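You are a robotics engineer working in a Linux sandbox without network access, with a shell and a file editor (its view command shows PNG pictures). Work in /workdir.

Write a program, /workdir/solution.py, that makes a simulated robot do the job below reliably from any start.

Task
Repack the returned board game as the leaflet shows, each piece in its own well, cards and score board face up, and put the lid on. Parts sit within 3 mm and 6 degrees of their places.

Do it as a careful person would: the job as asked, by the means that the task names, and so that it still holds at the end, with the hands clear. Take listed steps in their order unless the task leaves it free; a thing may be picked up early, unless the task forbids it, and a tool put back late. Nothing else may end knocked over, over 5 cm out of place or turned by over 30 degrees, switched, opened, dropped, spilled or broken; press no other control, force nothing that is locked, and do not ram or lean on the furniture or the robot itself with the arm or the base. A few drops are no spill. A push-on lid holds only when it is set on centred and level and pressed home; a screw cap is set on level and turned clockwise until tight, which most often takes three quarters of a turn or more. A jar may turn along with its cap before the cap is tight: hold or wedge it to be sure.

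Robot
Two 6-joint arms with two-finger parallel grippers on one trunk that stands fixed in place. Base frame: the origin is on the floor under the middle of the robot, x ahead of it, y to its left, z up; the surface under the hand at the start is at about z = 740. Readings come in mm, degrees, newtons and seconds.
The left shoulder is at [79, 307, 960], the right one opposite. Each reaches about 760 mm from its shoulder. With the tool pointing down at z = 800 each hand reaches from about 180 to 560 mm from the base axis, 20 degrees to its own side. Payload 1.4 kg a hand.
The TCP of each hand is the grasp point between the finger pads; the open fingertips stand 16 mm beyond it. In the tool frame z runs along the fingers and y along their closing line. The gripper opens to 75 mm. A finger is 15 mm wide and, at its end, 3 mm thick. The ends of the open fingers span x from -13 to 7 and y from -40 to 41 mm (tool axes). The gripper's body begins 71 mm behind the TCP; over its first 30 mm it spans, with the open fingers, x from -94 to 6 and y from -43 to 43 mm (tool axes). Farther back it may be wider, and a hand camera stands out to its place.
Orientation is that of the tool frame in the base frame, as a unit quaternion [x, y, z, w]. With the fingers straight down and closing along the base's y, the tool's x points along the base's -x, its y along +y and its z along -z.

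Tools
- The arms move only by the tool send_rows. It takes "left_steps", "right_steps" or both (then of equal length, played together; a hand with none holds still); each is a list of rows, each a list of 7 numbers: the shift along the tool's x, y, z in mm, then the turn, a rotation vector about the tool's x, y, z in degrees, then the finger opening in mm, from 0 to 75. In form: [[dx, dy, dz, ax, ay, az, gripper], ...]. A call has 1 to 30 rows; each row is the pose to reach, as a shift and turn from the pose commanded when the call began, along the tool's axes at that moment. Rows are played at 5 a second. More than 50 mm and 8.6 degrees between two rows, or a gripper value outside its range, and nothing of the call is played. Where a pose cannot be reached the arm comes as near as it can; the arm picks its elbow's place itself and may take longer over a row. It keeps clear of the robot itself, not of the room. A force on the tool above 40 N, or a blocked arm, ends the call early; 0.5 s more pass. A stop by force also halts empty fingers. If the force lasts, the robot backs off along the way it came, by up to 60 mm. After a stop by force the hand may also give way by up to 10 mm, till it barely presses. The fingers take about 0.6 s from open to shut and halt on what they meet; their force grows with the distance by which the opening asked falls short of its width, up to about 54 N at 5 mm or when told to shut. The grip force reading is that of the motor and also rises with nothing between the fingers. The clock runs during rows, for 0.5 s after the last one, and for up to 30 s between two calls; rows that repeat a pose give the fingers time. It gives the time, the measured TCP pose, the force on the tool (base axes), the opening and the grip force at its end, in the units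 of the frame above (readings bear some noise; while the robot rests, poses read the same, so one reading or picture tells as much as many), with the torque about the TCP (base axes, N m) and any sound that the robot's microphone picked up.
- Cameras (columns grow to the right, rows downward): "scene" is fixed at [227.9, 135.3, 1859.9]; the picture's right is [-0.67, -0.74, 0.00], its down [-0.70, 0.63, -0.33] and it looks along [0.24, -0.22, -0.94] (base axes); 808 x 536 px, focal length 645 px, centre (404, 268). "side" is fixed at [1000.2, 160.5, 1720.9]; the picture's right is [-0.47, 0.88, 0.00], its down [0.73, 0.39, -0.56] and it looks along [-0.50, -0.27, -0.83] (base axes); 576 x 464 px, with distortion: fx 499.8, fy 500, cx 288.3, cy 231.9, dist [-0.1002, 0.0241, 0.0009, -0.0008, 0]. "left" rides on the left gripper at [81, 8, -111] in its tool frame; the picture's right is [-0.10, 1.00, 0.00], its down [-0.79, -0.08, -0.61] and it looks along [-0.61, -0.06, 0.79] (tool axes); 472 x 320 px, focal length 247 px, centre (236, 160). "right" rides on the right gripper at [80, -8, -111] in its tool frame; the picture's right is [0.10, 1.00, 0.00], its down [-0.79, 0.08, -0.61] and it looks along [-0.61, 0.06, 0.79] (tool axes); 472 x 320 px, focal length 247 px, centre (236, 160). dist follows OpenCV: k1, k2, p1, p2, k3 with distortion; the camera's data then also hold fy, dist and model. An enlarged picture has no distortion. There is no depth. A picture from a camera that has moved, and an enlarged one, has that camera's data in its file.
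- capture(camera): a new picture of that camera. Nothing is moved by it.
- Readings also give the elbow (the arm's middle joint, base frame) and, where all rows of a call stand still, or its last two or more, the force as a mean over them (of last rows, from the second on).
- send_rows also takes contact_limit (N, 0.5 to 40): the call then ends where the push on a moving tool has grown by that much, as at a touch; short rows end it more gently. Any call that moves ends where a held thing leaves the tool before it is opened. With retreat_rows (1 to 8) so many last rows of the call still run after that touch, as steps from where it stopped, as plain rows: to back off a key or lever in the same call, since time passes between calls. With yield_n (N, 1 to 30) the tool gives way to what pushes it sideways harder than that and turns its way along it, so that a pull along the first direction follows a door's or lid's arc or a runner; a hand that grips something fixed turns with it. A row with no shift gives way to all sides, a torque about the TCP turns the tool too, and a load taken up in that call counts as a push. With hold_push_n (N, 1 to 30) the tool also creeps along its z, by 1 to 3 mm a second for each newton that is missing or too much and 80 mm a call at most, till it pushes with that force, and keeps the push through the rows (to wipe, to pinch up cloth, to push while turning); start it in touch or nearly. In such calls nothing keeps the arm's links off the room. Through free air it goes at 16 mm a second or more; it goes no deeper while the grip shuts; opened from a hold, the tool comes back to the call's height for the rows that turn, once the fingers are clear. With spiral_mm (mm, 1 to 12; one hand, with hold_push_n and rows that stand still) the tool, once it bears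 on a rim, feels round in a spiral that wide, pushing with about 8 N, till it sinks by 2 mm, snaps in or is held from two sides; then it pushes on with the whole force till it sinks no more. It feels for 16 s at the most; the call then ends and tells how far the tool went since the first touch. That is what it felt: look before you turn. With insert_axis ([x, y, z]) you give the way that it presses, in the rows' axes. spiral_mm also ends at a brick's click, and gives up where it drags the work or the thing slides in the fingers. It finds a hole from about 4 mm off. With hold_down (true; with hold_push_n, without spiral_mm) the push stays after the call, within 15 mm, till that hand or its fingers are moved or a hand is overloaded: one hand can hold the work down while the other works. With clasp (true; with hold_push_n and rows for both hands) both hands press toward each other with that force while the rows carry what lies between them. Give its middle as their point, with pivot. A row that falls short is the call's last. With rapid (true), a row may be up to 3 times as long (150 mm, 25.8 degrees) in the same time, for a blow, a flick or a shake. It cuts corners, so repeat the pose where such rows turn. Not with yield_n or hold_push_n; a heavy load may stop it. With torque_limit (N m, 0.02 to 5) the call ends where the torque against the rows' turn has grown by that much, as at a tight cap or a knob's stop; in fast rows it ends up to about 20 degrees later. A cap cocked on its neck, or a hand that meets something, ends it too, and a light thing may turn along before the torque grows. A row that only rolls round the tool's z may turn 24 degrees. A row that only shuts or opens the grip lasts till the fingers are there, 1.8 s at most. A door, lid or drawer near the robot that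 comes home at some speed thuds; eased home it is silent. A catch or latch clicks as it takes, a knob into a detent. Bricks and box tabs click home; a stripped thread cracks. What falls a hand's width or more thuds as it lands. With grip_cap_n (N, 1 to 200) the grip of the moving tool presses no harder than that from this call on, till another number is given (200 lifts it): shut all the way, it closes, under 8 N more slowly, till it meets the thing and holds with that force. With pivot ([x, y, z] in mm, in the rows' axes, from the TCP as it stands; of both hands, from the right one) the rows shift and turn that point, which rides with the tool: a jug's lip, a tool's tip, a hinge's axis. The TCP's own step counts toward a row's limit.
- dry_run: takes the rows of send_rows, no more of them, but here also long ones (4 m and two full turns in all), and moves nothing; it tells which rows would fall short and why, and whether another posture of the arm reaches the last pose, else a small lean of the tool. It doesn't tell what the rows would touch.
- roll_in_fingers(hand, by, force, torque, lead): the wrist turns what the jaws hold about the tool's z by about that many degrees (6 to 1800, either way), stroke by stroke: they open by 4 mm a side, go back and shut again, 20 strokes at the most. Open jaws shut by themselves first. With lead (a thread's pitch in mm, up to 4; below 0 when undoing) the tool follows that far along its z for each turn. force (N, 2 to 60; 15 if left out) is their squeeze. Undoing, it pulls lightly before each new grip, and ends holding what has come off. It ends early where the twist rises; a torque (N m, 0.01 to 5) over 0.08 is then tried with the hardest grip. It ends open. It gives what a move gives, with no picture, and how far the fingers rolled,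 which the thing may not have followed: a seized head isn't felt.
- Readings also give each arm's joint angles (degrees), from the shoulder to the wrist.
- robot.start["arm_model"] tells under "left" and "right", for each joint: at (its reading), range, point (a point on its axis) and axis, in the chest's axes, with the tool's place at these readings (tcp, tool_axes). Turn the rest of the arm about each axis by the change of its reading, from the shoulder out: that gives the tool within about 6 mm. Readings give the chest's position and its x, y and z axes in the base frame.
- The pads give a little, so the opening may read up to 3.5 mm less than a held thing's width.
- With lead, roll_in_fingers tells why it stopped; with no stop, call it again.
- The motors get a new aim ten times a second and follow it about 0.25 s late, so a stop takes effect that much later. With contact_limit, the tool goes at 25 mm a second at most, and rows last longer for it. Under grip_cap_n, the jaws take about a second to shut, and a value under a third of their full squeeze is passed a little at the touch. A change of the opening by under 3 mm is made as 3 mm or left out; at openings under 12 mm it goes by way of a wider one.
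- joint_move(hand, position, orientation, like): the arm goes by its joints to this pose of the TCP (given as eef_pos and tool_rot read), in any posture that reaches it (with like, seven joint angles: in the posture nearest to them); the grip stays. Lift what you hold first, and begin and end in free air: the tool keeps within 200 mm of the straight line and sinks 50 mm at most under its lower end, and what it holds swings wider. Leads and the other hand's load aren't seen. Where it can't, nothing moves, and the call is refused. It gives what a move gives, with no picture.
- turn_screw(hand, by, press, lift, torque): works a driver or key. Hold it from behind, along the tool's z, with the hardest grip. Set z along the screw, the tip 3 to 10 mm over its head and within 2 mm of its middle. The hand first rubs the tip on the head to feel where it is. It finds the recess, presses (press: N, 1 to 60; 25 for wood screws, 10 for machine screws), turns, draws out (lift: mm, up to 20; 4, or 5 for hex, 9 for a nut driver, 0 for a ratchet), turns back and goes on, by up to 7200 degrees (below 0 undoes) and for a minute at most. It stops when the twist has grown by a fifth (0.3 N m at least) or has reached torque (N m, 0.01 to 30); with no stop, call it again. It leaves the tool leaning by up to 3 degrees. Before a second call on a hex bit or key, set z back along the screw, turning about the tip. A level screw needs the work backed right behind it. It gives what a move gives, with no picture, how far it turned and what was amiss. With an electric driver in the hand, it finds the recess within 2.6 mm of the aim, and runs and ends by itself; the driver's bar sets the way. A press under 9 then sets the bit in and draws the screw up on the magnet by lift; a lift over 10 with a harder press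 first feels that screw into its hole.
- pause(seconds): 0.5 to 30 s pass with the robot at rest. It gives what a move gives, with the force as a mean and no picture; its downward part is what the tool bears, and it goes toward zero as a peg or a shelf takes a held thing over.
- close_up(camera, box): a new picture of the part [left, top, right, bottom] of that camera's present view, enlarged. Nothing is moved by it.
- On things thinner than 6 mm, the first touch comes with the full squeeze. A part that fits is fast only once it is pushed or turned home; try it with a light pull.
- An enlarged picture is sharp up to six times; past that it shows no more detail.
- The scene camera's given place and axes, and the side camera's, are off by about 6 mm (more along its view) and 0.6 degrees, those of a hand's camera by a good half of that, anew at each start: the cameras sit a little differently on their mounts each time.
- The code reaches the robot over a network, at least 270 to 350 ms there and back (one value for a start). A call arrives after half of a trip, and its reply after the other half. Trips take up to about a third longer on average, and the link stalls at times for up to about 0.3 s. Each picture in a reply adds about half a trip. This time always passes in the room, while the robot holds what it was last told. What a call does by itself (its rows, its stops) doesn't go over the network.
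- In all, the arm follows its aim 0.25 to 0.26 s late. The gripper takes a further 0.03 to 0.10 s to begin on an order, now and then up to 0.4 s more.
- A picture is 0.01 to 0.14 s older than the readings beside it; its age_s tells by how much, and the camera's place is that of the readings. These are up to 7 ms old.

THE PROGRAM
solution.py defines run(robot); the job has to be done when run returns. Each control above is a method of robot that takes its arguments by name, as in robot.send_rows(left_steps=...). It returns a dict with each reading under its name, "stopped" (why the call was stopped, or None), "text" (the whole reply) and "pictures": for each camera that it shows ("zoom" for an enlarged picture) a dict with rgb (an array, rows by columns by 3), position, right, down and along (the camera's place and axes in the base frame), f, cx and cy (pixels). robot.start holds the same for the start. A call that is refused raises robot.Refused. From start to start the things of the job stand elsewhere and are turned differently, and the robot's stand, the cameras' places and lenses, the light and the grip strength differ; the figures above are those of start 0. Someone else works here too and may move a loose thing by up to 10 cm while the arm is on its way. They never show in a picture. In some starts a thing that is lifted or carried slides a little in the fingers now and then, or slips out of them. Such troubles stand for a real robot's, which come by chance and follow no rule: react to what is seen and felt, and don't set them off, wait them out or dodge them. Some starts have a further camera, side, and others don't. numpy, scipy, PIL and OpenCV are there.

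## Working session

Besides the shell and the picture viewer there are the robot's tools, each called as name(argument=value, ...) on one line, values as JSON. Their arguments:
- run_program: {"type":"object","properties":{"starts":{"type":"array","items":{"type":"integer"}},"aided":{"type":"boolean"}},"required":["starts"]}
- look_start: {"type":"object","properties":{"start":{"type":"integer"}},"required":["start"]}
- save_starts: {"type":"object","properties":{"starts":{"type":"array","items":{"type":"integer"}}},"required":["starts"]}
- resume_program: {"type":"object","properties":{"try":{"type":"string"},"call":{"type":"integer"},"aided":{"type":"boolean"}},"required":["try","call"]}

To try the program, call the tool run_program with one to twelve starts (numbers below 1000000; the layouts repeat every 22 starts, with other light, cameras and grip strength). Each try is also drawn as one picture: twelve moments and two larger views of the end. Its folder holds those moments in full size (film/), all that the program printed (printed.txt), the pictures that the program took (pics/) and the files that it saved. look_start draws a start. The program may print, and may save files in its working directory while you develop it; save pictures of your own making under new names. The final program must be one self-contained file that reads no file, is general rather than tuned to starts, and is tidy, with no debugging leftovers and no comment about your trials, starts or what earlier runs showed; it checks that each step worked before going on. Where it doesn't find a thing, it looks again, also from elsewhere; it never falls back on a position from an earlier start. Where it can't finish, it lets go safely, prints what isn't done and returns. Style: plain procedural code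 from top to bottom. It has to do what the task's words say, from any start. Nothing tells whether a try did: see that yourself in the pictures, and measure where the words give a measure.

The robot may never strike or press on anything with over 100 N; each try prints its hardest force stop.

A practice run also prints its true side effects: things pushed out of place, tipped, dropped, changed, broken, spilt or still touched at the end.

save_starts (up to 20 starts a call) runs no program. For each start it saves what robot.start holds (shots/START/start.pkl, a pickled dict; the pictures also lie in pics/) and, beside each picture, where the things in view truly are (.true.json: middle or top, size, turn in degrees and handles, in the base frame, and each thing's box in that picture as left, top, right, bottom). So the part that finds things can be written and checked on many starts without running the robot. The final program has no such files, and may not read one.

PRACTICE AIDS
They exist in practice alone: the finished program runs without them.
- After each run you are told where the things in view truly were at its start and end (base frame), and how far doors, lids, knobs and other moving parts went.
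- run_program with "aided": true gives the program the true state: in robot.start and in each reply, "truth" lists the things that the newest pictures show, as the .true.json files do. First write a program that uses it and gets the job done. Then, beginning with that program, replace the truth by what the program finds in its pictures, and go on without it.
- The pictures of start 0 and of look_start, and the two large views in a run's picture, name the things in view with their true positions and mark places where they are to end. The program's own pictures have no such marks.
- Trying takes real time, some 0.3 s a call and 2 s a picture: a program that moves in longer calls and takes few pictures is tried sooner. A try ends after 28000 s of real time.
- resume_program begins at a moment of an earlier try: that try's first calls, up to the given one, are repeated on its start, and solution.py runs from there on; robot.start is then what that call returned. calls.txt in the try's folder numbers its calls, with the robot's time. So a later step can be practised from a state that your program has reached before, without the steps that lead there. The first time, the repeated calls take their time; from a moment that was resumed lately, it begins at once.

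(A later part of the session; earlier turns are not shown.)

run_program(starts=[189,190,191,192,193,194,195,196,197,198,199,200])

```text
start 189: the program ran to its end; ended at 1062 s after 626 calls; force stops 0; side effects: none; picture: runs/080_start189/film.png
truly, at the start (base frame, mm): blue game box middle [462.0, -28.0, 764.0], turned 171.0 degrees; game pawn middle [633.0, 381.0, 756.0], turned -45.0 degrees; game pawn middle [542.0, 225.0, 756.0], turned -154.0 degrees; game pawn middle [425.0, 259.0, 756.0], turned -142.0 degrees; game pawn middle [406.0, 158.0, 756.0], turned 103.0 degrees; game die middle [640.0, -109.0, 749.0], turned -4.0 degrees; game die middle [682.0, -57.0, 749.0], turned 174.0 degrees; sand timer middle [361.0, 328.0, 775.0], turned -15.0 degrees; token tub middle [773.0, 262.0, 753.0], turned -39.0 degrees; card pack middle [273.0, 272.0, 749.0], turned 94.0 degrees; card pack middle [502.0, 112.0, 749.0], turned -9.0 degrees; score board middle [349.0, -289.0, 746.0], turned -64.0 degrees; picture lid middle [587.0, -359.0, 756.0], turned -83.0 degrees
truly, at the end (base frame, mm): blue game box middle [314.0, -3.0, 764.0], turned -92.0 degrees; game pawn middle [273.0, 84.0, 761.0], turned -30.0 degrees; game pawn middle [272.0, 53.0, 761.0], turned 41.0 degrees; game pawn middle [271.0, 22.0, 761.0], turned 144.0 degrees; game pawn middle [270.0, -9.0, 761.0], turned 28.0 degrees; game die middle [261.0, -84.0, 762.0], turned -2.0 degrees; game die middle [262.0, -47.0, 762.0], turned 179.0 degrees; sand timer middle [294.0, -64.0, 761.0], turned 178.0 degrees; token tub middle [344.0, -83.0, 759.0], turned 20.0 degrees; card pack middle [347.0, 60.0, 763.0], turned 88.0 degrees; card pack middle [345.0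, -18.0, 763.0], turned 88.0 degrees; score board middle [345.0, -4.0, 778.0], turned -91.0 degrees; picture lid middle [315.0, -2.0, 774.0], turned -92.0 degrees
Trouble: the second die is not seen in the fingers.
The game is packed and its lid is on.

start 190: the program ran to its end; ended at 1205 s after 693 calls; force stops 0; side effects: none; picture: runs/080_start190/film.png
truly, at the start (base frame, mm): blue game box middle [589.0, 152.0, 764.0], turned 100.0 degrees; game pawn middle [673.0, 381.0, 756.0], turned -62.0 degrees; game pawn middle [456.0, 195.0, 756.0], turned 31.0 degrees; game pawn middle [373.0, 149.0, 756.0], turned -9.0 degrees; game pawn middle [582.0, 348.0, 756.0], turned -161.0 degrees; game die middle [446.0, 537.0, 749.0], turned 12.0 degrees; game die middle [398.0, 268.0, 749.0], turned -174.0 degrees; sand timer middle [483.0, 360.0, 775.0], turned -108.0 degrees; token tub middle [464.0, 412.0, 753.0], turned 169.0 degrees; card pack middle [403.0, 79.0, 749.0], turned -110.0 degrees; card pack middle [297.0, 512.0, 749.0], turned 40.0 degrees; score board middle [290.0, -63.0, 746.0], turned -75.0 degrees; picture lid middle [562.0, -166.0, 756.0], turned -83.0 degrees
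truly, at the end (base frame, mm): blue game box middle [312.0, -2.0, 764.0], turned -91.0 degrees; game pawn middle [270.0, 85.0, 761.0], turned 177.0 degrees; game pawn middle [270.0, 54.0, 761.0], turned -45.0 degrees; game pawn middle [269.0, 23.0, 761.0], turned -69.0 degrees; game pawn middle [269.0, -9.0, 761.0], turned 34.0 degrees; game die middle [261.0, -46.0, 762.0], turned -91.0 degrees; game die middle [260.0, -82.0, 762.0], turned -92.0 degrees; sand timer middle [293.0, -64.0, 761.0], turned -1.0 degrees; token tub middle [343.0, -80.0, 759.0], turned -41.0 degrees; card pack middle [345.0, 62.0, 763.0], turned -91.0 degrees; card pack middle [343.0, -16.0, 763.0], turned -91.0 degrees; score board middle [343.0, -3.0, 778.0], turned -91.0 degrees; picture lid middle [313.0, -1.0, 774.0], turned -91.0 degrees
Trouble: the orange card pack is not where it was.
The game is packed and its lid is on.

start 191: the program ran to its end; ended at 1047 s after 633 calls; force stops 0; side effects: none; picture: runs/080_start191/film.png
truly, at the start (base frame, mm): blue game box middle [426.0, 55.0, 764.0], turned 19.0 degrees; game pawn middle [627.0, 378.0, 756.0], turned -77.0 degrees; game pawn middle [688.0, 9.0, 756.0], turned 32.0 degrees; game pawn middle [550.0, 433.0, 756.0], turned -61.0 degrees; game pawn middle [533.0, 495.0, 756.0], turned -56.0 degrees; game die middle [420.0, 500.0, 749.0], turned 168.0 degrees; game die middle [494.0, 234.0, 749.0], turned 2.0 degrees; sand timer middle [577.0, 326.0, 775.0], turned -13.0 degrees; token tub middle [372.0, 233.0, 753.0], turned -123.0 degrees; card pack middle [569.0, 212.0, 749.0], turned -85.0 degrees; card pack middle [489.0, 363.0, 749.0], turned 55.0 degrees; score board middle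 [436.0, -229.0, 746.0], turned -95.0 degrees; picture lid middle [600.0, -311.0, 756.0], turned 91.0 degrees
truly, at the end (base frame, mm): blue game box middle [310.0, -1.0, 764.0], turned 89.0 degrees; game pawn middle [350.0, -87.0, 761.0], turned -79.0 degrees; game pawn middle [352.0, -56.0, 761.0], turned -73.0 degrees; game pawn middle [352.0, -24.0, 761.0], turned 150.0 degrees; game pawn middle [354.0, 5.0, 761.0], turned 80.0 degrees; game die middle [361.0, 80.0, 762.0], turned 89.0 degrees; game die middle [360.0, 44.0, 762.0], turned -1.0 degrees; sand timer middle [329.0, 60.0, 761.0], turned -1.0 degrees; token tub middle [281.0, 77.0, 759.0], turned 58.0 degrees; card pack middle [277.0, -64.0, 763.0], turned -92.0 degrees; card pack middle [278.0, 14.0, 763.0], turned -91.0 degrees; score board middle [278.0, 1.0, 778.0], turned 89.0 degrees; picture lid middle [311.0, -1.0, 774.0], turned 88.0 degrees
The game is packed and its lid is on.

start 192: the program ran to its end; ended at 1286 s after 770 calls; force stops 0; side effects: none; picture: runs/080_start192/film.png
truly, at the start (base frame, mm): blue game box middle [450.0, -35.0, 764.0], turned -144.0 degrees; game pawn middle [664.0, 83.0, 756.0], turned 70.0 degrees; game pawn middle [414.0, -206.0, 756.0], turned 125.0 degrees; game pawn middle [262.0, 66.0, 756.0], turned -75.0 degrees; game pawn middle [483.0, 129.0, 756.0], turned -15.0 degrees; game die middle [641.0, -65.0, 749.0], turned 82.0 degrees; game die middle [753.0, 172.0, 749.0], turned 48.0 degrees; sand timer middle [640.0, 377.0, 775.0], turned -120.0 degrees; token tub middle [411.0, 186.0, 753.0], turned -132.0 degrees; card pack middle [477.0, 349.0, 749.0], turned 139.0 degrees; card pack middle [572.0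, 203.0, 749.0], turned -31.0 degrees; score board middle [430.0, -398.0, 746.0], turned 92.0 degrees; picture lid middle [576.0, -357.0, 756.0], turned -102.0 degrees
truly, at the end (base frame, mm): blue game box middle [315.0, 30.0, 764.0], turned -90.0 degrees; game pawn middle [271.0, 115.0, 761.0], turned 128.0 degrees; game pawn middle [271.0, 83.0, 761.0], turned -146.0 degrees; game pawn middle [271.0, 52.0, 761.0], turned -163.0 degrees; game pawn middle [271.0, 21.0, 761.0], turned -163.0 degrees; game die middle [265.0, -53.0, 762.0], turned 0.0 degrees; game die middle [264.0, -17.0, 762.0], turned 90.0 degrees; sand timer middle [297.0, -33.0, 761.0], turned -180.0 degrees; token tub middle [345.0, -49.0, 759.0], turned -163.0 degrees; card pack middle [346.0, 15.0, 763.0], turned -90.0 degrees; score board middle [347.0, 38.0, 782.0], turned -90.0 degrees; picture lid middle [576.0, -357.0, 756.0], turned -102.0 degrees
Trouble: the blue pawn is not where it was.
Trouble: the box is not where it was.
Trouble: the timer is not where it was.
Trouble: the first die is not where it was.
Trouble: the score board has not settled in its well.
Trouble: the box is not where it was.
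Trouble: not found: box.
Trouble: not found: box.
Not done: lid.

start 193: the program ran to its end; ended at 1273 s after 728 calls; force stops 0; side effects: none; picture: runs/080_start193/film.png
truly, at the start (base frame, mm): blue game box middle [367.0, -106.0, 764.0], turned -176.0 degrees; game pawn middle [371.0, 91.0, 756.0], turned 12.0 degrees; game pawn middle [485.0, 182.0, 756.0], turned -90.0 degrees; game pawn middle [510.0, 400.0, 756.0], turned 33.0 degrees; game pawn middle [688.0, 314.0, 756.0], turned 107.0 degrees; game die middle [581.0, 435.0, 749.0], turned -102.0 degrees; game die middle [417.0, 312.0, 749.0], turned 108.0 degrees; sand timer middle [347.0, 47.0, 775.0], turned 155.0 degrees; token tub middle [547.0, 64.0, 753.0], turned -79.0 degrees; card pack middle [629.0, -71.0, 749.0], turned 77.0 degrees; card pack middle [639.0, 141.0, 749.0], turned 46.0 degrees; score board middle [607.0, -209.0, 746.0], turned -17.0 degrees; picture lid middle [589.0, -393.0, 756.0], turned -165.0 degrees
truly, at the end (base frame, mm): blue game box middle [308.0, -83.0, 764.0], turned -90.0 degrees; game pawn middle [265.0, 3.0, 761.0], turned -95.0 degrees; game pawn middle [264.0, -28.0, 761.0], turned 166.0 degrees; game pawn middle [264.0, -59.0, 761.0], turned -132.0 degrees; game pawn middle [265.0, -90.0, 761.0], turned 36.0 degrees; game die middle [258.0, -129.0, 762.0], turned -1.0 degrees; game die middle [258.0, -164.0, 762.0], turned 90.0 degrees; sand timer middle [290.0, -144.0, 761.0], turned 0.0 degrees; token tub middle [338.0, -160.0, 759.0], turned -124.0 degrees; card pack middle [341.0, -18.0, 763.0], turned -90.0 degrees; card pack middle [339.0, -96.0, 763.0], turned 90.0 degrees; score board middle [339.0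, -82.0, 778.0], turned -90.0 degrees; picture lid middle [309.0, -84.0, 774.0], turned -90.0 degrees
The game is packed and its lid is on.

start 194: the program ran to its end; ended at 965 s after 631 calls; force stops 0; side effects: none; picture: runs/080_start194/film.png
truly, at the start (base frame, mm): blue game box middle [413.0, -58.0, 764.0], turned 11.0 degrees; game pawn middle [515.0, 106.0, 756.0], turned 36.0 degrees; game pawn middle [640.0, 43.0, 756.0], turned -170.0 degrees; game pawn middle [314.0, 286.0, 756.0], turned 8.0 degrees; game pawn middle [531.0, 294.0, 756.0], turned 124.0 degrees; game die middle [387.0, 75.0, 749.0], turned 54.0 degrees; game die middle [575.0, 147.0, 749.0], turned 41.0 degrees; sand timer middle [479.0, 172.0, 775.0], turned -115.0 degrees; token tub middle [491.0, 374.0, 753.0], turned -122.0 degrees; card pack middle [389.0, 201.0, 749.0], turned -171.0 degrees; card pack middle [653.0, 287.0, 749.0], turned 153.0 degrees; score board middle [364.0, -389.0, 746.0], turned 157.0 degrees; picture lid middle [572.0, -299.0, 756.0], turned -86.0 degrees
truly, at the end (base frame, mm): blue game box middle [320.0, -88.0, 764.0], turned -90.0 degrees; game pawn middle [277.0, -2.0, 761.0], turned -83.0 degrees; game pawn middle [275.0, -33.0, 761.0], turned 131.0 degrees; game pawn middle [276.0, -64.0, 761.0], turned -66.0 degrees; game pawn middle [276.0, -95.0, 761.0], turned -25.0 degrees; game die middle [270.0, -135.0, 762.0], turned 0.0 degrees; game die middle [269.0, -169.0, 762.0], turned 0.0 degrees; sand timer middle [302.0, -150.0, 761.0], turned 0.0 degrees; token tub middle [351.0, -165.0, 759.0], turned 177.0 degrees; card pack middle [351.0, -24.0, 763.0], turned 91.0 degrees; card pack middle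 [351.0, -101.0, 763.0], turned 90.0 degrees; score board middle [350.0, -88.0, 778.0], turned -90.0 degrees; picture lid middle [320.0, -88.0, 774.0], turned -90.0 degrees
The game is packed and its lid is on.

start 195: the program ran to its end; ended at 992 s after 592 calls; force stops 0; side effects: none; picture: runs/080_start195/film.png
truly, at the start (base frame, mm): blue game box middle [339.0, -118.0, 764.0], turned -173.0 degrees; game pawn middle [448.0, 172.0, 756.0], turned -150.0 degrees; game pawn middle [597.0, 327.0, 756.0], turned -147.0 degrees; game pawn middle [444.0, 124.0, 756.0], turned 117.0 degrees; game pawn middle [396.0, 225.0, 756.0], turned 13.0 degrees; game die middle [548.0, 208.0, 749.0], turned 66.0 degrees; game die middle [376.0, 41.0, 749.0], turned 79.0 degrees; sand timer middle [533.0, 57.0, 775.0], turned 150.0 degrees; token tub middle [510.0, -24.0, 753.0], turned -28.0 degrees; card pack middle [607.0, 10.0, 749.0], turned 171.0 degrees; card pack middle [599.0, -144.0, 749.0], turned -172.0 degrees; score board middle [519.0, -262.0, 746.0], turned -171.0 degrees; picture lid middle [652.0, -454.0, 756.0], turned -85.0 degrees
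truly, at the end (base frame, mm): blue game box middle [317.0, -5.0, 764.0], turned -89.0 degrees; game pawn middle [273.0, 80.0, 761.0], turned 61.0 degrees; game pawn middle [272.0, 49.0, 761.0], turned 139.0 degrees; game pawn middle [273.0, 18.0, 761.0], turned 44.0 degrees; game pawn middle [273.0, -12.0, 761.0], turned -46.0 degrees; game die middle [267.0, -87.0, 762.0], turned -179.0 degrees; game die middle [267.0, -51.0, 762.0], turned 1.0 degrees; sand timer middle [300.0, -67.0, 761.0], turned -179.0 degrees; token tub middle [349.0, -82.0, 759.0], turned 151.0 degrees; card pack middle [347.0, 60.0, 763.0], turned 92.0 degrees; card pack middle [348.0, -19.0, 763.0], turned -89.0 degrees; score board middle [347.0, -4.0, 778.0], turned -89.0 degrees; picture lid middle [318.0, -5.0, 774.0], turned -89.0 degrees
Trouble: the box is not where it was.
The game is packed and its lid is on.

start 196: the program ran to its end; ended at 1349 s after 800 calls; force stops 0; side effects: none; picture: runs/080_start196/film.png
truly, at the start (base frame, mm): blue game box middle [497.0, -126.0, 764.0], turned -97.0 degrees; game pawn middle [543.0, 265.0, 756.0], turned 65.0 degrees; game pawn middle [359.0, -109.0, 756.0], turned -5.0 degrees; game pawn middle [550.0, 44.0, 756.0], turned -62.0 degrees; game pawn middle [664.0, -131.0, 756.0], turned -86.0 degrees; game die middle [432.0, 60.0, 749.0], turned -1.0 degrees; game die middle [362.0, -2.0, 749.0], turned -43.0 degrees; sand timer middle [581.0, 162.0, 775.0], turned 119.0 degrees; token tub middle [672.0, -77.0, 753.0], turned 64.0 degrees; card pack middle [482.0, 131.0, 749.0], turned 116.0 degrees; card pack middle [476.0, 330.0, 749.0], turned -108.0 degrees; score board middle [347.0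, -256.0, 746.0], turned 80.0 degrees; picture lid middle [606.0, -475.0, 756.0], turned -90.0 degrees
truly, at the end (base frame, mm): blue game box middle [308.0, -83.0, 764.0], turned -89.0 degrees; game pawn middle [264.0, 2.0, 761.0], turned -83.0 degrees; game pawn middle [263.0, -30.0, 761.0], turned 69.0 degrees; game pawn middle [265.0, -61.0, 761.0], turned 103.0 degrees; game pawn middle [264.0, -92.0, 761.0], turned -164.0 degrees; game die middle [258.0, -165.0, 762.0], turned -179.0 degrees; game die middle [258.0, -129.0, 762.0], turned -89.0 degrees; sand timer middle [291.0, -145.0, 761.0], turned -179.0 degrees; token tub middle [339.0, -162.0, 759.0], turned -28.0 degrees; card pack middle [339.0, -19.0, 763.0], turned 91.0 degrees; card pack middle [339.0, -96.0, 763.0], turned 91.0 degrees; score board middle [338.0, -82.0, 778.0], turned -89.0 degrees; picture lid middle [308.0, -84.0, 774.0], turned -89.0 degrees
Trouble: the second die is not held so that it can go into its well.
Trouble: the second die is not held so that it can go into its well.
Trouble: a move ended early: stopped in row 11 (right hand): the held thing left the tool; the commanded pose is now the measured one.
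The game is packed and its lid is on.

start 197: the program ran to its end; ended at 1018 s after 631 calls; force stops 0; side effects: none; picture: runs/080_start197/film.png
truly, at the start (base frame, mm): blue game box middle [612.0, -71.0, 764.0], turned 108.0 degrees; game pawn middle [563.0, 271.0, 756.0], turned -51.0 degrees; game pawn middle [342.0, 260.0, 756.0], turned -71.0 degrees; game pawn middle [571.0, 193.0, 756.0], turned -146.0 degrees; game pawn middle [428.0, -125.0, 756.0], turned -143.0 degrees; game die middle [523.0, 240.0, 749.0], turned -137.0 degrees; game die middle [422.0, 60.0, 749.0], turned 156.0 degrees; sand timer middle [631.0, 289.0, 775.0], turned -141.0 degrees; token tub middle [514.0, 332.0, 753.0], turned -103.0 degrees; card pack middle [713.0, 303.0, 749.0], turned 139.0 degrees; card pack middle [543.0, 432.0, 749.0], turned 86.0 degrees; score board middle [309.0, -149.0, 746.0], turned 77.0 degrees; picture lid middle [571.0, -397.0, 756.0], turned -85.0 degrees
truly, at the end (base frame, mm): blue game box middle [314.0, -4.0, 764.0], turned -90.0 degrees; game pawn middle [271.0, 82.0, 761.0], turned 131.0 degrees; game pawn middle [271.0, 51.0, 761.0], turned -130.0 degrees; game pawn middle [271.0, 20.0, 761.0], turned -102.0 degrees; game pawn middle [271.0, -12.0, 761.0], turned -70.0 degrees; game die middle [264.0, -86.0, 762.0], turned -91.0 degrees; game die middle [263.0, -49.0, 762.0], turned 180.0 degrees; sand timer middle [297.0, -66.0, 761.0], turned 180.0 degrees; token tub middle [346.0, -80.0, 759.0], turned 168.0 degrees; card pack middle [347.0, 60.0, 763.0], turned 90.0 degrees; card pack middle [346.0, -17.0, 763.0], turned 90.0 degrees; score board middle [345.0, -4.0, 778.0], turned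 -90.0 degrees; picture lid middle [315.0, -3.0, 774.0], turned -90.0 degrees
The game is packed and its lid is on.

start 198: the program ran to its end; ended at 1142 s after 657 calls; force stops 0; side effects: none; picture: runs/080_start198/film.png
truly, at the start (base frame, mm): blue game box middle [520.0, -90.0, 764.0], turned -90.0 degrees; game pawn middle [540.0, 180.0, 756.0], turned 149.0 degrees; game pawn middle [454.0, 135.0, 756.0], turned -132.0 degrees; game pawn middle [630.0, 105.0, 756.0], turned -15.0 degrees; game pawn middle [590.0, 267.0, 756.0], turned -69.0 degrees; game die middle [345.0, -62.0, 749.0], turned 5.0 degrees; game die middle [477.0, -233.0, 749.0], turned -30.0 degrees; sand timer middle [536.0, 254.0, 775.0], turned -60.0 degrees; token tub middle [538.0, 127.0, 753.0], turned 75.0 degrees; card pack middle [653.0, -49.0, 749.0], turned 141.0 degrees; card pack middle [455.0, 295.0, 749.0], turned 108.0 degrees; score board middle [288.0, -284.0, 746.0], turned -58.0 degrees; picture lid middle [549.0, -427.0, 756.0], turned 106.0 degrees
truly, at the end (base frame, mm): blue game box middle [312.0, -5.0, 764.0], turned 92.0 degrees; game pawn middle [357.0, -89.0, 761.0], turned 165.0 degrees; game pawn middle [356.0, -58.0, 761.0], turned 124.0 degrees; game pawn middle [355.0, -26.0, 761.0], turned -103.0 degrees; game pawn middle [355.0, 4.0, 761.0], turned -22.0 degrees; game die middle [359.0, 43.0, 762.0], turned -88.0 degrees; game die middle [359.0, 78.0, 762.0], turned -87.0 degrees; sand timer middle [327.0, 58.0, 761.0], turned -178.0 degrees; token tub middle [277.0, 73.0, 759.0], turned -103.0 degrees; card pack middle [282.0, -70.0, 763.0], turned 91.0 degrees; card pack middle [279.0, 9.0, 763.0],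 turned -88.0 degrees; score board middle [279.0, -7.0, 778.0], turned 92.0 degrees; picture lid middle [313.0, -4.0, 774.0], turned 92.0 degrees
The game is packed and its lid is on.

start 199: the program ran to its end; ended at 1170 s after 703 calls; force stops 0; side effects: none; picture: runs/080_start199/film.png
truly, at the start (base frame, mm): blue game box middle [589.0, -67.0, 764.0], turned 178.0 degrees; game pawn middle [493.0, 323.0, 756.0], turned -146.0 degrees; game pawn middle [466.0, 66.0, 756.0], turned -167.0 degrees; game pawn middle [551.0, 192.0, 756.0], turned -96.0 degrees; game pawn middle [425.0, 7.0, 756.0], turned 152.0 degrees; game die middle [361.0, -154.0, 749.0], turned -4.0 degrees; game die middle [425.0, -74.0, 749.0], turned -136.0 degrees; sand timer middle [475.0, 167.0, 775.0], turned -161.0 degrees; token tub middle [577.0, 66.0, 753.0], turned 150.0 degrees; card pack middle [542.0, 437.0, 749.0], turned -44.0 degrees; card pack middle [428.0, 227.0, 749.0], turned -173.0 degrees; score board middle [455.0, -331.0, 746.0], turned 73.0 degrees; picture lid middle [681.0, -441.0, 756.0], turned -60.0 degrees
truly, at the end (base frame, mm): blue game box middle [317.0, -4.0, 764.0], turned -89.0 degrees; game pawn middle [273.0, 81.0, 761.0], turned 109.0 degrees; game pawn middle [274.0, 50.0, 761.0], turned 75.0 degrees; game pawn middle [273.0, 19.0, 761.0], turned -52.0 degrees; game pawn middle [274.0, -12.0, 761.0], turned 81.0 degrees; game die middle [267.0, -87.0, 762.0], turned 1.0 degrees; sand timer middle [299.0, -67.0, 761.0], turned 0.0 degrees; token tub middle [349.0, -83.0, 759.0], turned -31.0 degrees; card pack middle [348.0, 59.0, 763.0], turned 90.0 degrees; card pack middle [349.0, -19.0, 763.0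], turned 91.0 degrees; score board middle [348.0, -5.0, 778.0], turned -89.0 degrees; picture lid middle [317.0, -4.0, 774.0], turned -90.0 degrees
Trouble: the first die is not where it was.
The game is packed and its lid is on.

start 200: the program ran to its end; ended at 1024 s after 612 calls; force stops 0; side effects: none; picture: runs/080_start200/film.png
truly, at the start (base frame, mm): blue game box middle [590.0, -19.0, 764.0], turned 9.0 degrees; game pawn middle [365.0, -33.0, 756.0], turned -90.0 degrees; game pawn middle [364.0, 92.0, 756.0], turned -20.0 degrees; game pawn middle [487.0, 165.0, 756.0], turned -88.0 degrees; game pawn middle [548.0, 345.0, 756.0], turned -122.0 degrees; game die middle [366.0, 153.0, 749.0], turned 139.0 degrees; game die middle [601.0, 190.0, 749.0], turned -24.0 degrees; sand timer middle [640.0, 142.0, 775.0], turned 146.0 degrees; token tub middle [403.0, -158.0, 753.0], turned 50.0 degrees; card pack middle [585.0, 291.0, 749.0], turned -2.0 degrees; card pack middle [283.0, 330.0, 749.0], turned 130.0 degrees; score board middle [360.0, -309.0, 746.0], turned 92.0 degrees; picture lid middle [577.0, -255.0, 756.0], turned -77.0 degrees
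truly, at the end (base frame, mm): blue game box middle [310.0, -7.0, 764.0], turned -88.0 degrees; game pawn middle [263.0, 77.0, 761.0], turned 2.0 degrees; game pawn middle [264.0, 46.0, 761.0], turned -93.0 degrees; game pawn middle [266.0, 15.0, 761.0], turned 125.0 degrees; game pawn middle [267.0, -17.0, 761.0], turned -45.0 degrees; game die middle [263.0, -55.0, 762.0], turned 92.0 degrees; game die middle [264.0, -90.0, 762.0], turned -177.0 degrees; sand timer middle [295.0, -69.0, 761.0], turned 2.0 degrees; token tub middle [345.0, -84.0, 759.0], turned 112.0 degrees; card pack middle [339.0, 59.0, 763.0], turned -87.0 degrees; card pack middle [342.0, -19.0, 763.0], turned 92.0 degrees; score board middle [341.0, -6.0, 778.0], turned -88.0 degrees; picture lid middle [311.0, -7.0, 774.0], turned -88.0 degrees
The game is packed and its lid is on.
```

```bash
cd /workdir; ls runs/080_start192; grep -n "TROUBLE\|PACK\|STAGE\|DRAG\|SEAT\|stripes\|look\|== state" runs/080_start192/log.txt | grep -v creep | tail -60; cat runs/080_start192/printed.txt | tail -20
```

```text
calls.txt
dbg
film
film.png
joints.txt
log.txt
pics
printed.txt
solution.py
state
529:STAGE second die 3.1 right [ 490. -160.  749.] t=692/456
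549:== state 440
550:PACK second die 0.6 right 0.0 t=744/478
574:  look [-0.92 -0.67  0.42] [ 0.14 -1.32  1.66] [-0.9  0.3  2.7]
578:  look [-0.94 -0.6   0.64] [ 0.33 -0.24  2.12] [-4.2 -3.2  1.6]
582:  look [-0.86 -0.71  0.68] [ 0.53 -0.29 -6.26] [-1.  -0.9  2.4]
587:SEAT second die True 0.98 [ 0.66 -0.22  0.21]  t=785/499
588:== state 469
589:PACK green pawn inf None None t=785/500
590:STAGE green pawn 2.3 left [410. 200. 756.] t=785/500
610:== state 491
611:PACK green pawn 0.2 left 10.0 t=828/517
634:  look [-0.1  -0.92 -0.58] [ 0.09 -0.77  1.71] [-3.3  3.7  0.8]
638:  look [ 0.36 -1.06 -0.67] [ 1.14  0.45 -5.34] [-3.2  4.1  2.1]
643:SEAT green pawn True 0.88 [-0.09 -0.46 -0.15]  t=870/537
644:== state 520
645:PACK red pawn 0.0 right 0.0 t=870/537
668:  look [-0.68  0.43 -0.3 ] [-0.15 -0.08  1.38] [ 0.1 -0.1  2.2]
672:  look [-0.45  0.85 -0.41] [ 0.79 -0.32 -5.87] [-1.8 -4.   1.8]
677:SEAT red pawn True 0.9 [-0.33 -0.28  0.04]  t=919/558
678:== state 549
679:PACK blue pawn 0.0 left 0.0 t=919/558
702:  look [ 0.14 -0.28  0.4 ] [-0.25 -0.65  2.02] [-0.7 -0.3  2.5]
706:  look [ 0.03 -0.26  0.46] [-0.59 -0.08 -5.63] [-1.3  0.6  3.1]
711:SEAT blue pawn True 0.9 [ 0.28 -0.37 -0.02]  t=968/578
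712:== state 578
713:PACK yellow pawn 0.0 left 0.0 t=968/578
736:  look [-1.05  1.15  0.67] [-0.21 -0.2   2.11] [ 3.7 -4.3 -2.8]
740:  look [-0.69  0.04  0.67] [-0.1  -0.12 -5.33] [-2.4  3.8  1.5]
745:SEAT yellow pawn True 0.83 [ 0.28 -0.59  0.03]  t=1015/599
746:== state 607
751:SEAT orange card pack True 0.86 [-0.25 -0.3   0.68]  t=1023/602
754:SEAT purple card pack True 0.95 [-0.82 -0.19  0.22]  t=1023/603
757:SEAT tub True 0.94 [-0.68 -0.05 -0.27]  t=1023/604
760:SEAT timer True 0.9 [ 1.92 -0.51 -0.36]  t=1023/604
763:SEAT first die True 0.99 [-0.36 -0.76  0.22]  t=1023/605
766:SEAT second die True 0.99 [ 1.12 -0.59  0.16]  t=1023/606
769:SEAT green pawn True 0.83 [-1.45 -0.82  0.29]  t=1023/606
772:SEAT red pawn True 0.72 [-0.54 -0.47 -0.13]  t=1023/607
775:SEAT blue pawn True 0.97 [-0.91 -0.3   0.27]  t=1023/608
777:SEAT yellow pawn False 0.0 [0. 0. 0.]  t=1023/608
782:SEAT yellow pawn True 0.94 [0.3  0.59 0.05]  t=1035/611
783:PACK score board 1.4 right 10.0 t=1035/611
807:  stripes 10
809:  look [ 0.1  -0.5   0.25] [10.37 -0.92  1.85] [-2.9 -0.6  0.5]
814:  stripes 11
816:  look [ 0.25 -0.56 -0.03] [12.34  0.26  2.62] [-5.  -6.2  0.3]
821:  stripes 14
823:  look [-0.75 -1.18 -0.1 ] [18.04 -2.24  1.45] [ 5.9  7.  -2. ]
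829:  stripes 14
831:  look [-0.59  1.99 -0.1 ] [17.39 -0.02 -8.  ] [-5.4 -8.7  1.8]
838:SEAT score board False 0.95 [-0.36 -0.15  2.21]  t=1103/659
839:TROUBLE the score board has not settled in its well t=1103/659
848:SEAT score board True 0.88 [ 0.49 -0.02  1.78]  t=1124/668
865:== state 675
870:TROUBLE the box is not where it was t=1136/673
914:== state 723
915:TROUBLE not found: box t=1206/704
959:== state 768
960:TROUBLE not found: box t=1280/733
Trouble: the blue pawn is not where it was.
Trouble: the box is not where it was.
Trouble: the timer is not where it was.
Trouble: the first die is not where it was.
Trouble: the score board has not settled in its well.
Trouble: the box is not where it was.
Trouble: not found: box.
Trouble: not found: box.
Not done: lid.
```

```bash
cd /workdir; wc -l src/*; cat src/p6_search.py
```

```text
   105 src/p0_head.py
   114 src/p1_arm.py
   181 src/p2_things.py
   169 src/p3_belief.py
   381 src/p4_sight.py
   265 src/p5_motion.py
   357 src/p6_search.py
   183 src/p7_plan.py
   480 src/p8_pieces.py
   326 src/p9_box.py
    81 src/pz_run.py
  2642 total
# ---------------------------------------------------------------- finding the things

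WORK_MIDDLE, WORK_HALF = np.array([520.0, 0]), np.array([335.0, 640])
TILTS = [turn(Z, way) @ turn(Y, tilt * DEG) @ turn(Z, -way)
         for tilt, count in ((0, 1), (18, 6), (36, 9)) for way in around(count)]
LOOKOUTS = (("left", 560, 280), ("left", 330, 330), ("right", 600, -330), ("right", 330, -300),
            ("left", 420, 20), ("right", 640, -20), ("left", 700, 420))


def lying_ways(thing, rest, place, fineness, coarsest=15 * DEG):
    """Poses of a thing at rest at a place, turned every way that makes a difference."""
    upright = abs(rest[2, 2]) > 0.99
    if upright and thing.round:
        return on_table(*place[:2]) @ rest[None]
    span = 2 * np.pi / (len(thing.turns) if upright else len(thing.turns) // len(EVERY_WAY))
    step = min(fineness / thing.size.max(), coarsest)
    return on_table(*place[:2]) @ turn(Z, around(int(span / step), span)) @ rest


def is_taken(w, place):
    """Whether a thing that has been found already stands at a place."""
    return any(gaps(np.r_[place[:2], pose[2, 3]], (pose, half)) < 4
               for pose, half in solids_of(w, [thing for thing in w.things if not thing.holder]))


def best_match(w, view, thing, rest, near, reach):
    """The score and the pose of a thing at rest within reach of a pose."""
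    if thing.size.max() > 100:
        poses = shift(*near[:3, 3]) @ turn(Z, np.arange(-8, 9, 2) * DEG) @ shift(*-near[:3, 3]) @ near
    else:
        poses = lying_ways(thing, rest, near[:3, 3], 6)
    return match(w, view, thing, poses, reach)[0]


def tipping(thing, pose, other):
    """The least angle by which a thing has to be tipped from one pose to lie as in another."""
    return np.arccos(np.clip(((pose @ thing.turns)[:, 2, :3] @ other[2, :3]).max(), -1, 1))


def rest_of(thing, pose):
    """The way of lying on the table that is most like a pose."""
    return min(thing.rests, key=lambda rest: tipping(thing, pose, rest))


def is_on_mat(thing, pose):
    rest = rest_of(thing, pose)
    return pose[2, 3] < TABLE + rest[2, 3] + 4 and tipping(thing, pose, rest) < 8 * DEG


def is_in_box(w, pose):
    return w.box.found and gaps(pose[:3, 3], (pose_of(w, w.box), w.box.size / 2 + (0, 0, 50))) < 0


def best_start(w, view, thing, starts, doubt, reach):
    """Takes a thing to be at that one of several poses from which most of its edges fit, and gives that fit's share."""
    results = []
    for start in starts:
        suppose(w, thing, start, doubt, thing.holder)
        share = fit(w, view, thing, reach=reach, need=np.inf, surprise=3)
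        results.append((thing.support * share ** 0.3, share, start))
    _, share, start = max(results, key=lambda result: result[0])
    suppose(w, thing, start, doubt, thing.holder)
    return share


def settle_on(w, view, thing, matches):
    """Takes a thing to lie at that one of some matched poses where its edges fit best, unless that is doubtful."""
    score = max(score for score, _ in matches)
    starts = [pose for other, pose in matches if other > score - 0.15]
    best_start(w, view, thing, starts[0] @ turn(Z, around(2)) if thing is w.box else starts, flat_spread(6, 3), 5)
    pose, large = pose_of(w, thing), thing.size.max() > 100
    suppose(w, thing, pose, flat_spread(20, 10))
    # The edge of the mat, with the floor beyond it, may pass for one side of a large thing, but not for all of them.
    reach, points = (4, 90) if large else (2.5, 0)
    if fit(w, view, thing, reach=reach, need=np.inf) >= 0.5 and thing.support > points:
        fit(w, view, thing, reach=reach)
    else:
        suppose(w, thing, pose, flat_spread(5, 4))
        thing.found = score > 0.75 and not large


def search(w, view, wanted):
    """Looks for things all over a picture, and takes a closer look at each likely place."""
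    hints = [(score, thing, rest, pose) for thing in wanted for rest in thing.rests
             for poses in [lying_ways(thing, rest, WORK_MIDDLE, 20)]
             for score, pose in match(w, view, thing, poses, WORK_HALF, from_above=True) if score > 0.25]
    hints.sort(key=lambda hint: -hint[0] - hint[1].size.max() / 500)
    tried = []
    for _, thing, _, pose in hints:
        place = pose[:3, 3]
        if thing.found or is_taken(w, place) or any(thing is other and norm(place - at) < 12 for other, at in tried):
            continue
        large = thing.size.max() > 100
        rivals = {other.name: (other, near) for _, other, _, near in hints[::-1]
                  if not other.found and norm(near[:2, 3] - place[:2]) < 12 and (other.size.max() > 100) == large}
        tried += [(other, place) for other, _ in rivals.values()]
        close = take_close_view(w, view.camera, carry(pose, block(*thing.size)), 34)
        results = [(other, [best_match(w, close, other, rest, near, 14 if large else 24) for rest in other.rests])
                   for other, near in reversed(rivals.values())]
        winner, matches = max(results, key=lambda result: max(score for score, _ in result[1]))
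        dbg("search", view.camera, thing.name, place, "->", winner.name, [(o.name, [round(s, 2) for s, _ in m]) for o, m in results])  #DBG
        matches = [(score, pose) for score, pose in matches
                   if score > (0.4 if large else 0.56) and not is_taken(w, pose[:3, 3])]
        if matches:
            settle_on(w, close, winner, matches)


def table_colours(w, points):
    """The colours that the last overview shows at points of the table, and whether it shows them."""
    pixels = project(w.overview, carry(inv(w.value["scene"]), np.c_[points, np.full(len(points), TABLE)]))
    return sample(w.overview, pixels[None])[0], in_sight(w.overview, pixels, [], 1)


def find_leaflet(w):
    """Marks off the leaflet's stand: the large pale patch at the far side of the table."""
    grid = np.stack(np.meshgrid(np.arange(620, 900, 5.0), np.arange(-560, 560, 5.0), indexing="ij"), -1)
    rgb, seen = table_colours(w, grid.reshape(-1, 2))
    paper = (likeness(w.overview, rgb, "grey") > 0.5) & seen
    for pose, half in solids_of(w, w.things):
        paper &= gaps(np.c_[grid.reshape(-1, 2), np.full(len(rgb), pose[2, 3])], (pose, half)) > 8
    paper = cv2.morphologyEx(paper.reshape(grid.shape[:2]).astype(np.uint8), cv2.MORPH_OPEN, np.ones((2, 2), np.uint8))
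    count, labels, stats, _ = cv2.connectedComponentsWithStats(paper)
    w.leaflet = shift(870, 0, TABLE + 150), np.array([150.0, 400, 150])
    if count > 1 and stats[1:, cv2.CC_STAT_AREA].max() > 300:
        sheet = labels == 1 + stats[1:, cv2.CC_STAT_AREA].argmax()
        front = grid[sheet.argmax(0), np.arange(sheet.shape[1])][sheet.any(0)]
        slants = np.tan(np.arange(-25, 26) * DEG)
        slant = slants[np.argmin([np.mean(x - x.min()) for x in front[:, 0] - slants[:, None] * front[:, 1]])]
        axes = turn(Z, -np.arctan(slant))
        local = front @ axes[:2, :2]
        edge = np.percentile(local[:, 0], 20)
        low, high = local[local[:, 0] < edge + 40, 1].min(), local[local[:, 0] < edge + 40, 1].max()
        w.leaflet = axes @ shift(edge + 146, (low + high) / 2, TABLE + 150), np.array([150, (high - low) / 2 + 8, 150])


def still_there(w, thing):
    """Whether a thing lies where it did; a closer look decides where the overview shows the colour of the mat."""
    pose, view = pose_of(w, thing), w.overview
    outline = project(view, carry(inv(w.value["scene"]) @ pose, thing.parts[0][0]))
    outline = outline[hull(outline)[0]]
    inside = np.vstack([outline.mean(0) + share * (outline - outline.mean(0)) for share in (0.3, 0.55, 0.8)])
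    clear = in_sight(view, inside, hand_outlines(w, view), 4)
    mat = (likeness(view, sample(view, inside[None]), "mat") * clear).mean()
    dbg("  there", thing.name, round(float(mat), 2)) if mat > (0.25 if thing.size.max() > 100 else 0.45) else None  #DBG
    if mat < (0.25 if thing.size.max() > 100 else 0.45):
        return True
    return fit(w, view_of(w, "scene", thing, 20), thing, reach=5, need=0.5) >= 0.5


def survey(w):
    """Parks the arms, checks that the loose things are where they were, and looks for those that are not."""
    for hand in HANDS:
        park(w, hand)
    w.overview = take_view(w, "scene")
    loose = [thing for thing in w.things if not thing.packed and not thing.holder]
    for thing in loose:
        thing.found = thing.found and still_there(w, thing)
        if thing.die and not thing.found:
            thing.lines = []
    if w.pieces[-1].packed and not w.lid.found and is_in_box(w, pose_of(w, w.lid)):
        w.lid.found = follow(w, view_of(w, "scene", w.lid, 40), w.lid)
    search(w, w.overview, [thing for thing in loose if not thing.found and not thing.doubted])
    follow_box(w)
    if w.leaflet is None:
        find_leaflet(w)
    if not w.calibrated and w.box.found:
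        calibrate(w)
    for piece in w.pieces:
        if w.box.found and not piece.found and pose_of(w, piece)[2, 3] > 0:
            search_near(w, piece, pose_of(w, piece)[:2, 3])
    for hand, x, y in LOOKOUTS:
        if all(thing.found for thing in loose):
            break
        park(w, other_hand(hand))
        if go_and_see(w, hand, np.array([x, y, TABLE]), (400, 460)):
            search(w, take_view(w, hand), [thing for thing in loose if not thing.found])
    for piece in w.pieces:
        piece.doubted = False
        for base in (w.box, w.lid, w.pieces[-1]):
            if w.box.found and base.found and not base.packed and not piece.found:
                search_near(w, piece, pose_of(w, base)[:2, 3])


def other_hand(hand):
    return "left" if hand == "right" else "right"


def follow_box(w):
    """Keeps the packed pieces with the box."""
    for piece in w.pieces:
        if piece.packed:
            suppose(w, piece, nearest_turn(piece, pose_of(w, w.box) @ piece.seat, pose_of(w, piece)), spread(1, 2))


def perches(piece, seat):
    """Poses in the box in which one side of a long piece rests on the rim of its well."""
    low, high = extent(piece, seat)
    poses = []
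    for quarter, length in enumerate(np.tile((high - low)[:2], 2)):
        if length > 40:
            foot = shift(*seat[:2, 3], low[2]) @ turn(Z, quarter * 90 * DEG) @ shift(-length / 2)
            poses.append(foot @ shift(2.5) @ turn(Y, -np.arcsin((piece.rim - low[2]) / length)) @ inv(foot) @ seat)
    return poses


def is_seated(w, camera, piece):
    """Looks whether a piece lies in its well; one that is seen to rest on the rim counts as found there.

    A die on its edge has much the same outline as one that lies flat, so its pips must show too.
    """
    seat = nearest_turn(piece, piece.seat, inv(pose_of(w, w.box)) @ pose_of(w, piece))
    view = take_close_view(w, camera, carry(pose_of(w, w.box) @ seat, block(*piece.size)), 14)
    fit(w, view, w.box, need=0.5, surprise=5)

    def share_at(pose, need=np.inf):
        suppose(w, piece, pose_of(w, w.box) @ pose, spread((1, 1, 0.7), (1, 1, 2)))
        return fit(w, view, piece, reach=3, need=need)

    # From above the two look much alike, so what was seen before has the benefit of the doubt.
    favour = -0.1 if piece.perched else 0.2
    start = max([seat] + perches(piece, seat), key=lambda pose: share_at(pose) + favour * (pose is seat))
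    share, piece.perched = share_at(start, 0.6), start is not seat
    piece.packed = share >= 0.6 and is_in_well(w, piece) and (not piece.die or read_pips(w, view, piece))
    piece.found = piece.packed or (piece.perched and share >= 0.6)
    dbg("SEAT", piece.name, piece.packed, round(share, 2), (inv(pose_of(w, w.box)) @ pose_of(w, piece) - seat)[:3, 3], "PERCH" * piece.perched)  #DBG
    return piece.packed


def is_in_well(w, piece):
    pose = inv(pose_of(w, w.box)) @ pose_of(w, piece)
    level = tipping(piece, pose, piece.seat) < min(5 * DEG, 5.6 / piece.size.max())
    return level and (np.abs(pose - piece.seat)[:3, 3] < (3, 3, 2)).all()


def look_from_new_side(w, point, sides):
    """Takes a hand's camera to see a point from another side than those in the list, and gives that hand."""
    options = []
    for hand in HANDS:
        tools, costs = viewpoints(w, hand, point, (200, 250, 330))
        eyes = (tools @ w.value[hand])[:, :3, 3]
        costs = costs + norm(eyes - point, axis=1) / 100 + w.arms[hand].parked + 3 * bool(held_by(w, hand))
        costs += sum(4 * ramp(norm(eyes - side, axis=1), 140, 40) for side in sides)
        options += [(cost, hand, tool, eye) for cost, tool, eye in zip(costs, tools, eyes)]
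    if not options:
        return None
    _, hand, tool, eye = cheapest(*options)
    sides.append(eye)
    take_over(w, hand)
    travel(w, hand, tool, 3)
    return hand


def is_explained(w, view, piece, pose):
    """Whether another piece shows a piece's colour where that would be in a picture."""
    to_camera = inv(camera_belief(w, view.camera)[0])
    pixel, own = project(view, (to_camera @ pose)[None, :3, 3]), piece.parts[0][1].replace("mint", "green")
    return any(outside(pixel, project(view, carry(to_camera @ pose_of(w, other), points)))[0] < 4
               for other in w.pieces if other.found and other is not piece
               for points, colour in other.parts + other.marks if colour and colour.replace("mint", "green") == own)


def search_near(w, piece, place):
    """Looks from close by for a piece that may lie anyhow about a place: in the box, or on another thing."""
    point, sides = np.r_[place, TABLE + INSERT_TOP], []
    by_box = norm(place - pose_of(w, w.box)[:2, 3]) < 150
    for _ in range(3):
        hand = look_from_new_side(w, point, sides)
        if not hand:
            return
        if by_box:
            see(w, hand, w.box)
            if is_seated(w, hand, piece) or piece.found:
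                return
        view = take_view(w, hand)
        hints = [hint for rest in piece.rests for hint in
                 match(w, view, piece, raised(lying_ways(piece, rest, place, 8), INSERT_TOP), 120, ground="any")]
        hints = [hint for hint in hints if hint[0] > 0.3 and not is_explained(w, view, piece, hint[1])]
        if not hints:
            continue
        _, pose = max(hints, key=lambda hint: hint[0])
        view = take_close_view(w, hand, carry(pose, block(*piece.size)), 18)
        level = np.concatenate([lying_ways(piece, rest, (0, 0), 8, 22 * DEG) for rest in piece.rests])
        level[:, :3, 3] = 0
        starts = [match(w, view, piece, shift(*pose[:3, 3]) @ tilt @ level, 14, True, ground="any")[0][1]
                  for tilt in TILTS]
        share = best_start(w, view, piece, starts, spread(14, 12), 3.5)
        dbg("NEAR", piece.name, round(_, 2), round(share, 2), pose_of(w, piece)[:3, 3], pose_of(w, piece)[:3, 2])  #DBG
        if share >= 0.55:
            fit(w, view, piece, reach=3.5)
            hand = look_from_new_side(w, pose_of(w, piece)[:3, 3], sides)
            if hand and by_box:
                see(w, hand, w.box)
            if hand and follow(w, view_of(w, hand, piece, 18), piece):
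                dbg("NEAR", piece.name, pose_of(w, piece)[:3, 3], pose_of(w, piece)[:3, 2])  #DBG
                if not is_in_well(w, piece) or is_seated(w, hand, piece) or piece.found:
                    return
        piece.found = False


# ---------------------------------------------------------------- measuring the robot's own errors

def calibrate(w):
    """Looks at the box from several postures of each arm, and at the fingertips."""
    views = []
    for hand in HANDS:
        middle = pose_of(w, w.box)[:3, 3] + (0, 0, 30)
        tools, cost = viewpoints(w, hand, middle, (270, 330, 400), (-18, 0, 18), 48)
        if not len(tools):
            continue
        joints = true_joints(w, hand, tools) * (2, 1, 1, 1, 1.5, 0.6)
        chosen = [int(np.argmin(cost))]
        while len(chosen) < 6:
            chosen.append(int(np.argmax(norm(joints[:, None] - joints[chosen], axis=2).min(1) - 0.4 * cost)))
        for k in chosen[:1] + sorted(chosen[1:], key=lambda k: joints[k, 5]):
            try:
                travel(w, hand, tools[k], 3)
            except Trouble:
                continue
            view = take_view(w, hand)
            score, start = best_match(w, view, w.box, np.eye(4), pose_of(w, w.box), 45)
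            if score > 0.2 and fit(w, view, w.box, start, 7, 0.6) >= 0.6:
                views.append((view, w.arms[hand].lead))
        park(w, hand)
    if len(views) < 4:
        w.box.found = False
        raise Trouble("the hands do not see the box where it was")
    # The first fits began far from the truth, so the same pictures are weighed once more.
    known = {thing.name: pose_of(w, thing) for thing in w.things if thing.found}
    w.cov = w.first_cov.copy()
    for thing in w.things:
        if thing.found:
            suppose(w, thing, known[thing.name], flat_spread(10, 3))
    for view, lead in views:
        note_joints(w, view.camera, view.joints)
        w.arms[view.camera].lead = lead
        fit(w, view, w.box, reach=5, need=0.6)
    for hand in HANDS:
        note_joints(w, hand, PARKED)
        measure_fingers(w, hand)
    fit(w, view_of(w, "scene", w.box, 20), w.box, reach=6, need=0.6)
    w.calibrated = True


def measure_fingers(w, hand):
    """Finds where the camera sits on the hand, from the fingertips in its pictures."""
    for y in (300, 200, 400):
        travel(w, hand, on_table(330, y * HANDS[hand]) @ shift(z=170) @ DOWN)
        shares = []
        for opening in (70, 30):
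            set_fingers(w, hand, opening, 3)
            pieces = hand_pieces(w.arms[hand].width + 0.2)
            tips = new_thing(None, (40, 40, 40), list(zip(pieces, ("dark", "dark", None, None))), holder=hand)
            view = take_close_view(w, hand, carry(tool_pose(w, hand), np.vstack(pieces[:2])), 8)
            shares.append(fit(w, view, tips, reach=9, need=0.7))
        if min(shares) >= 0.7:
            break
    park(w, hand)
```

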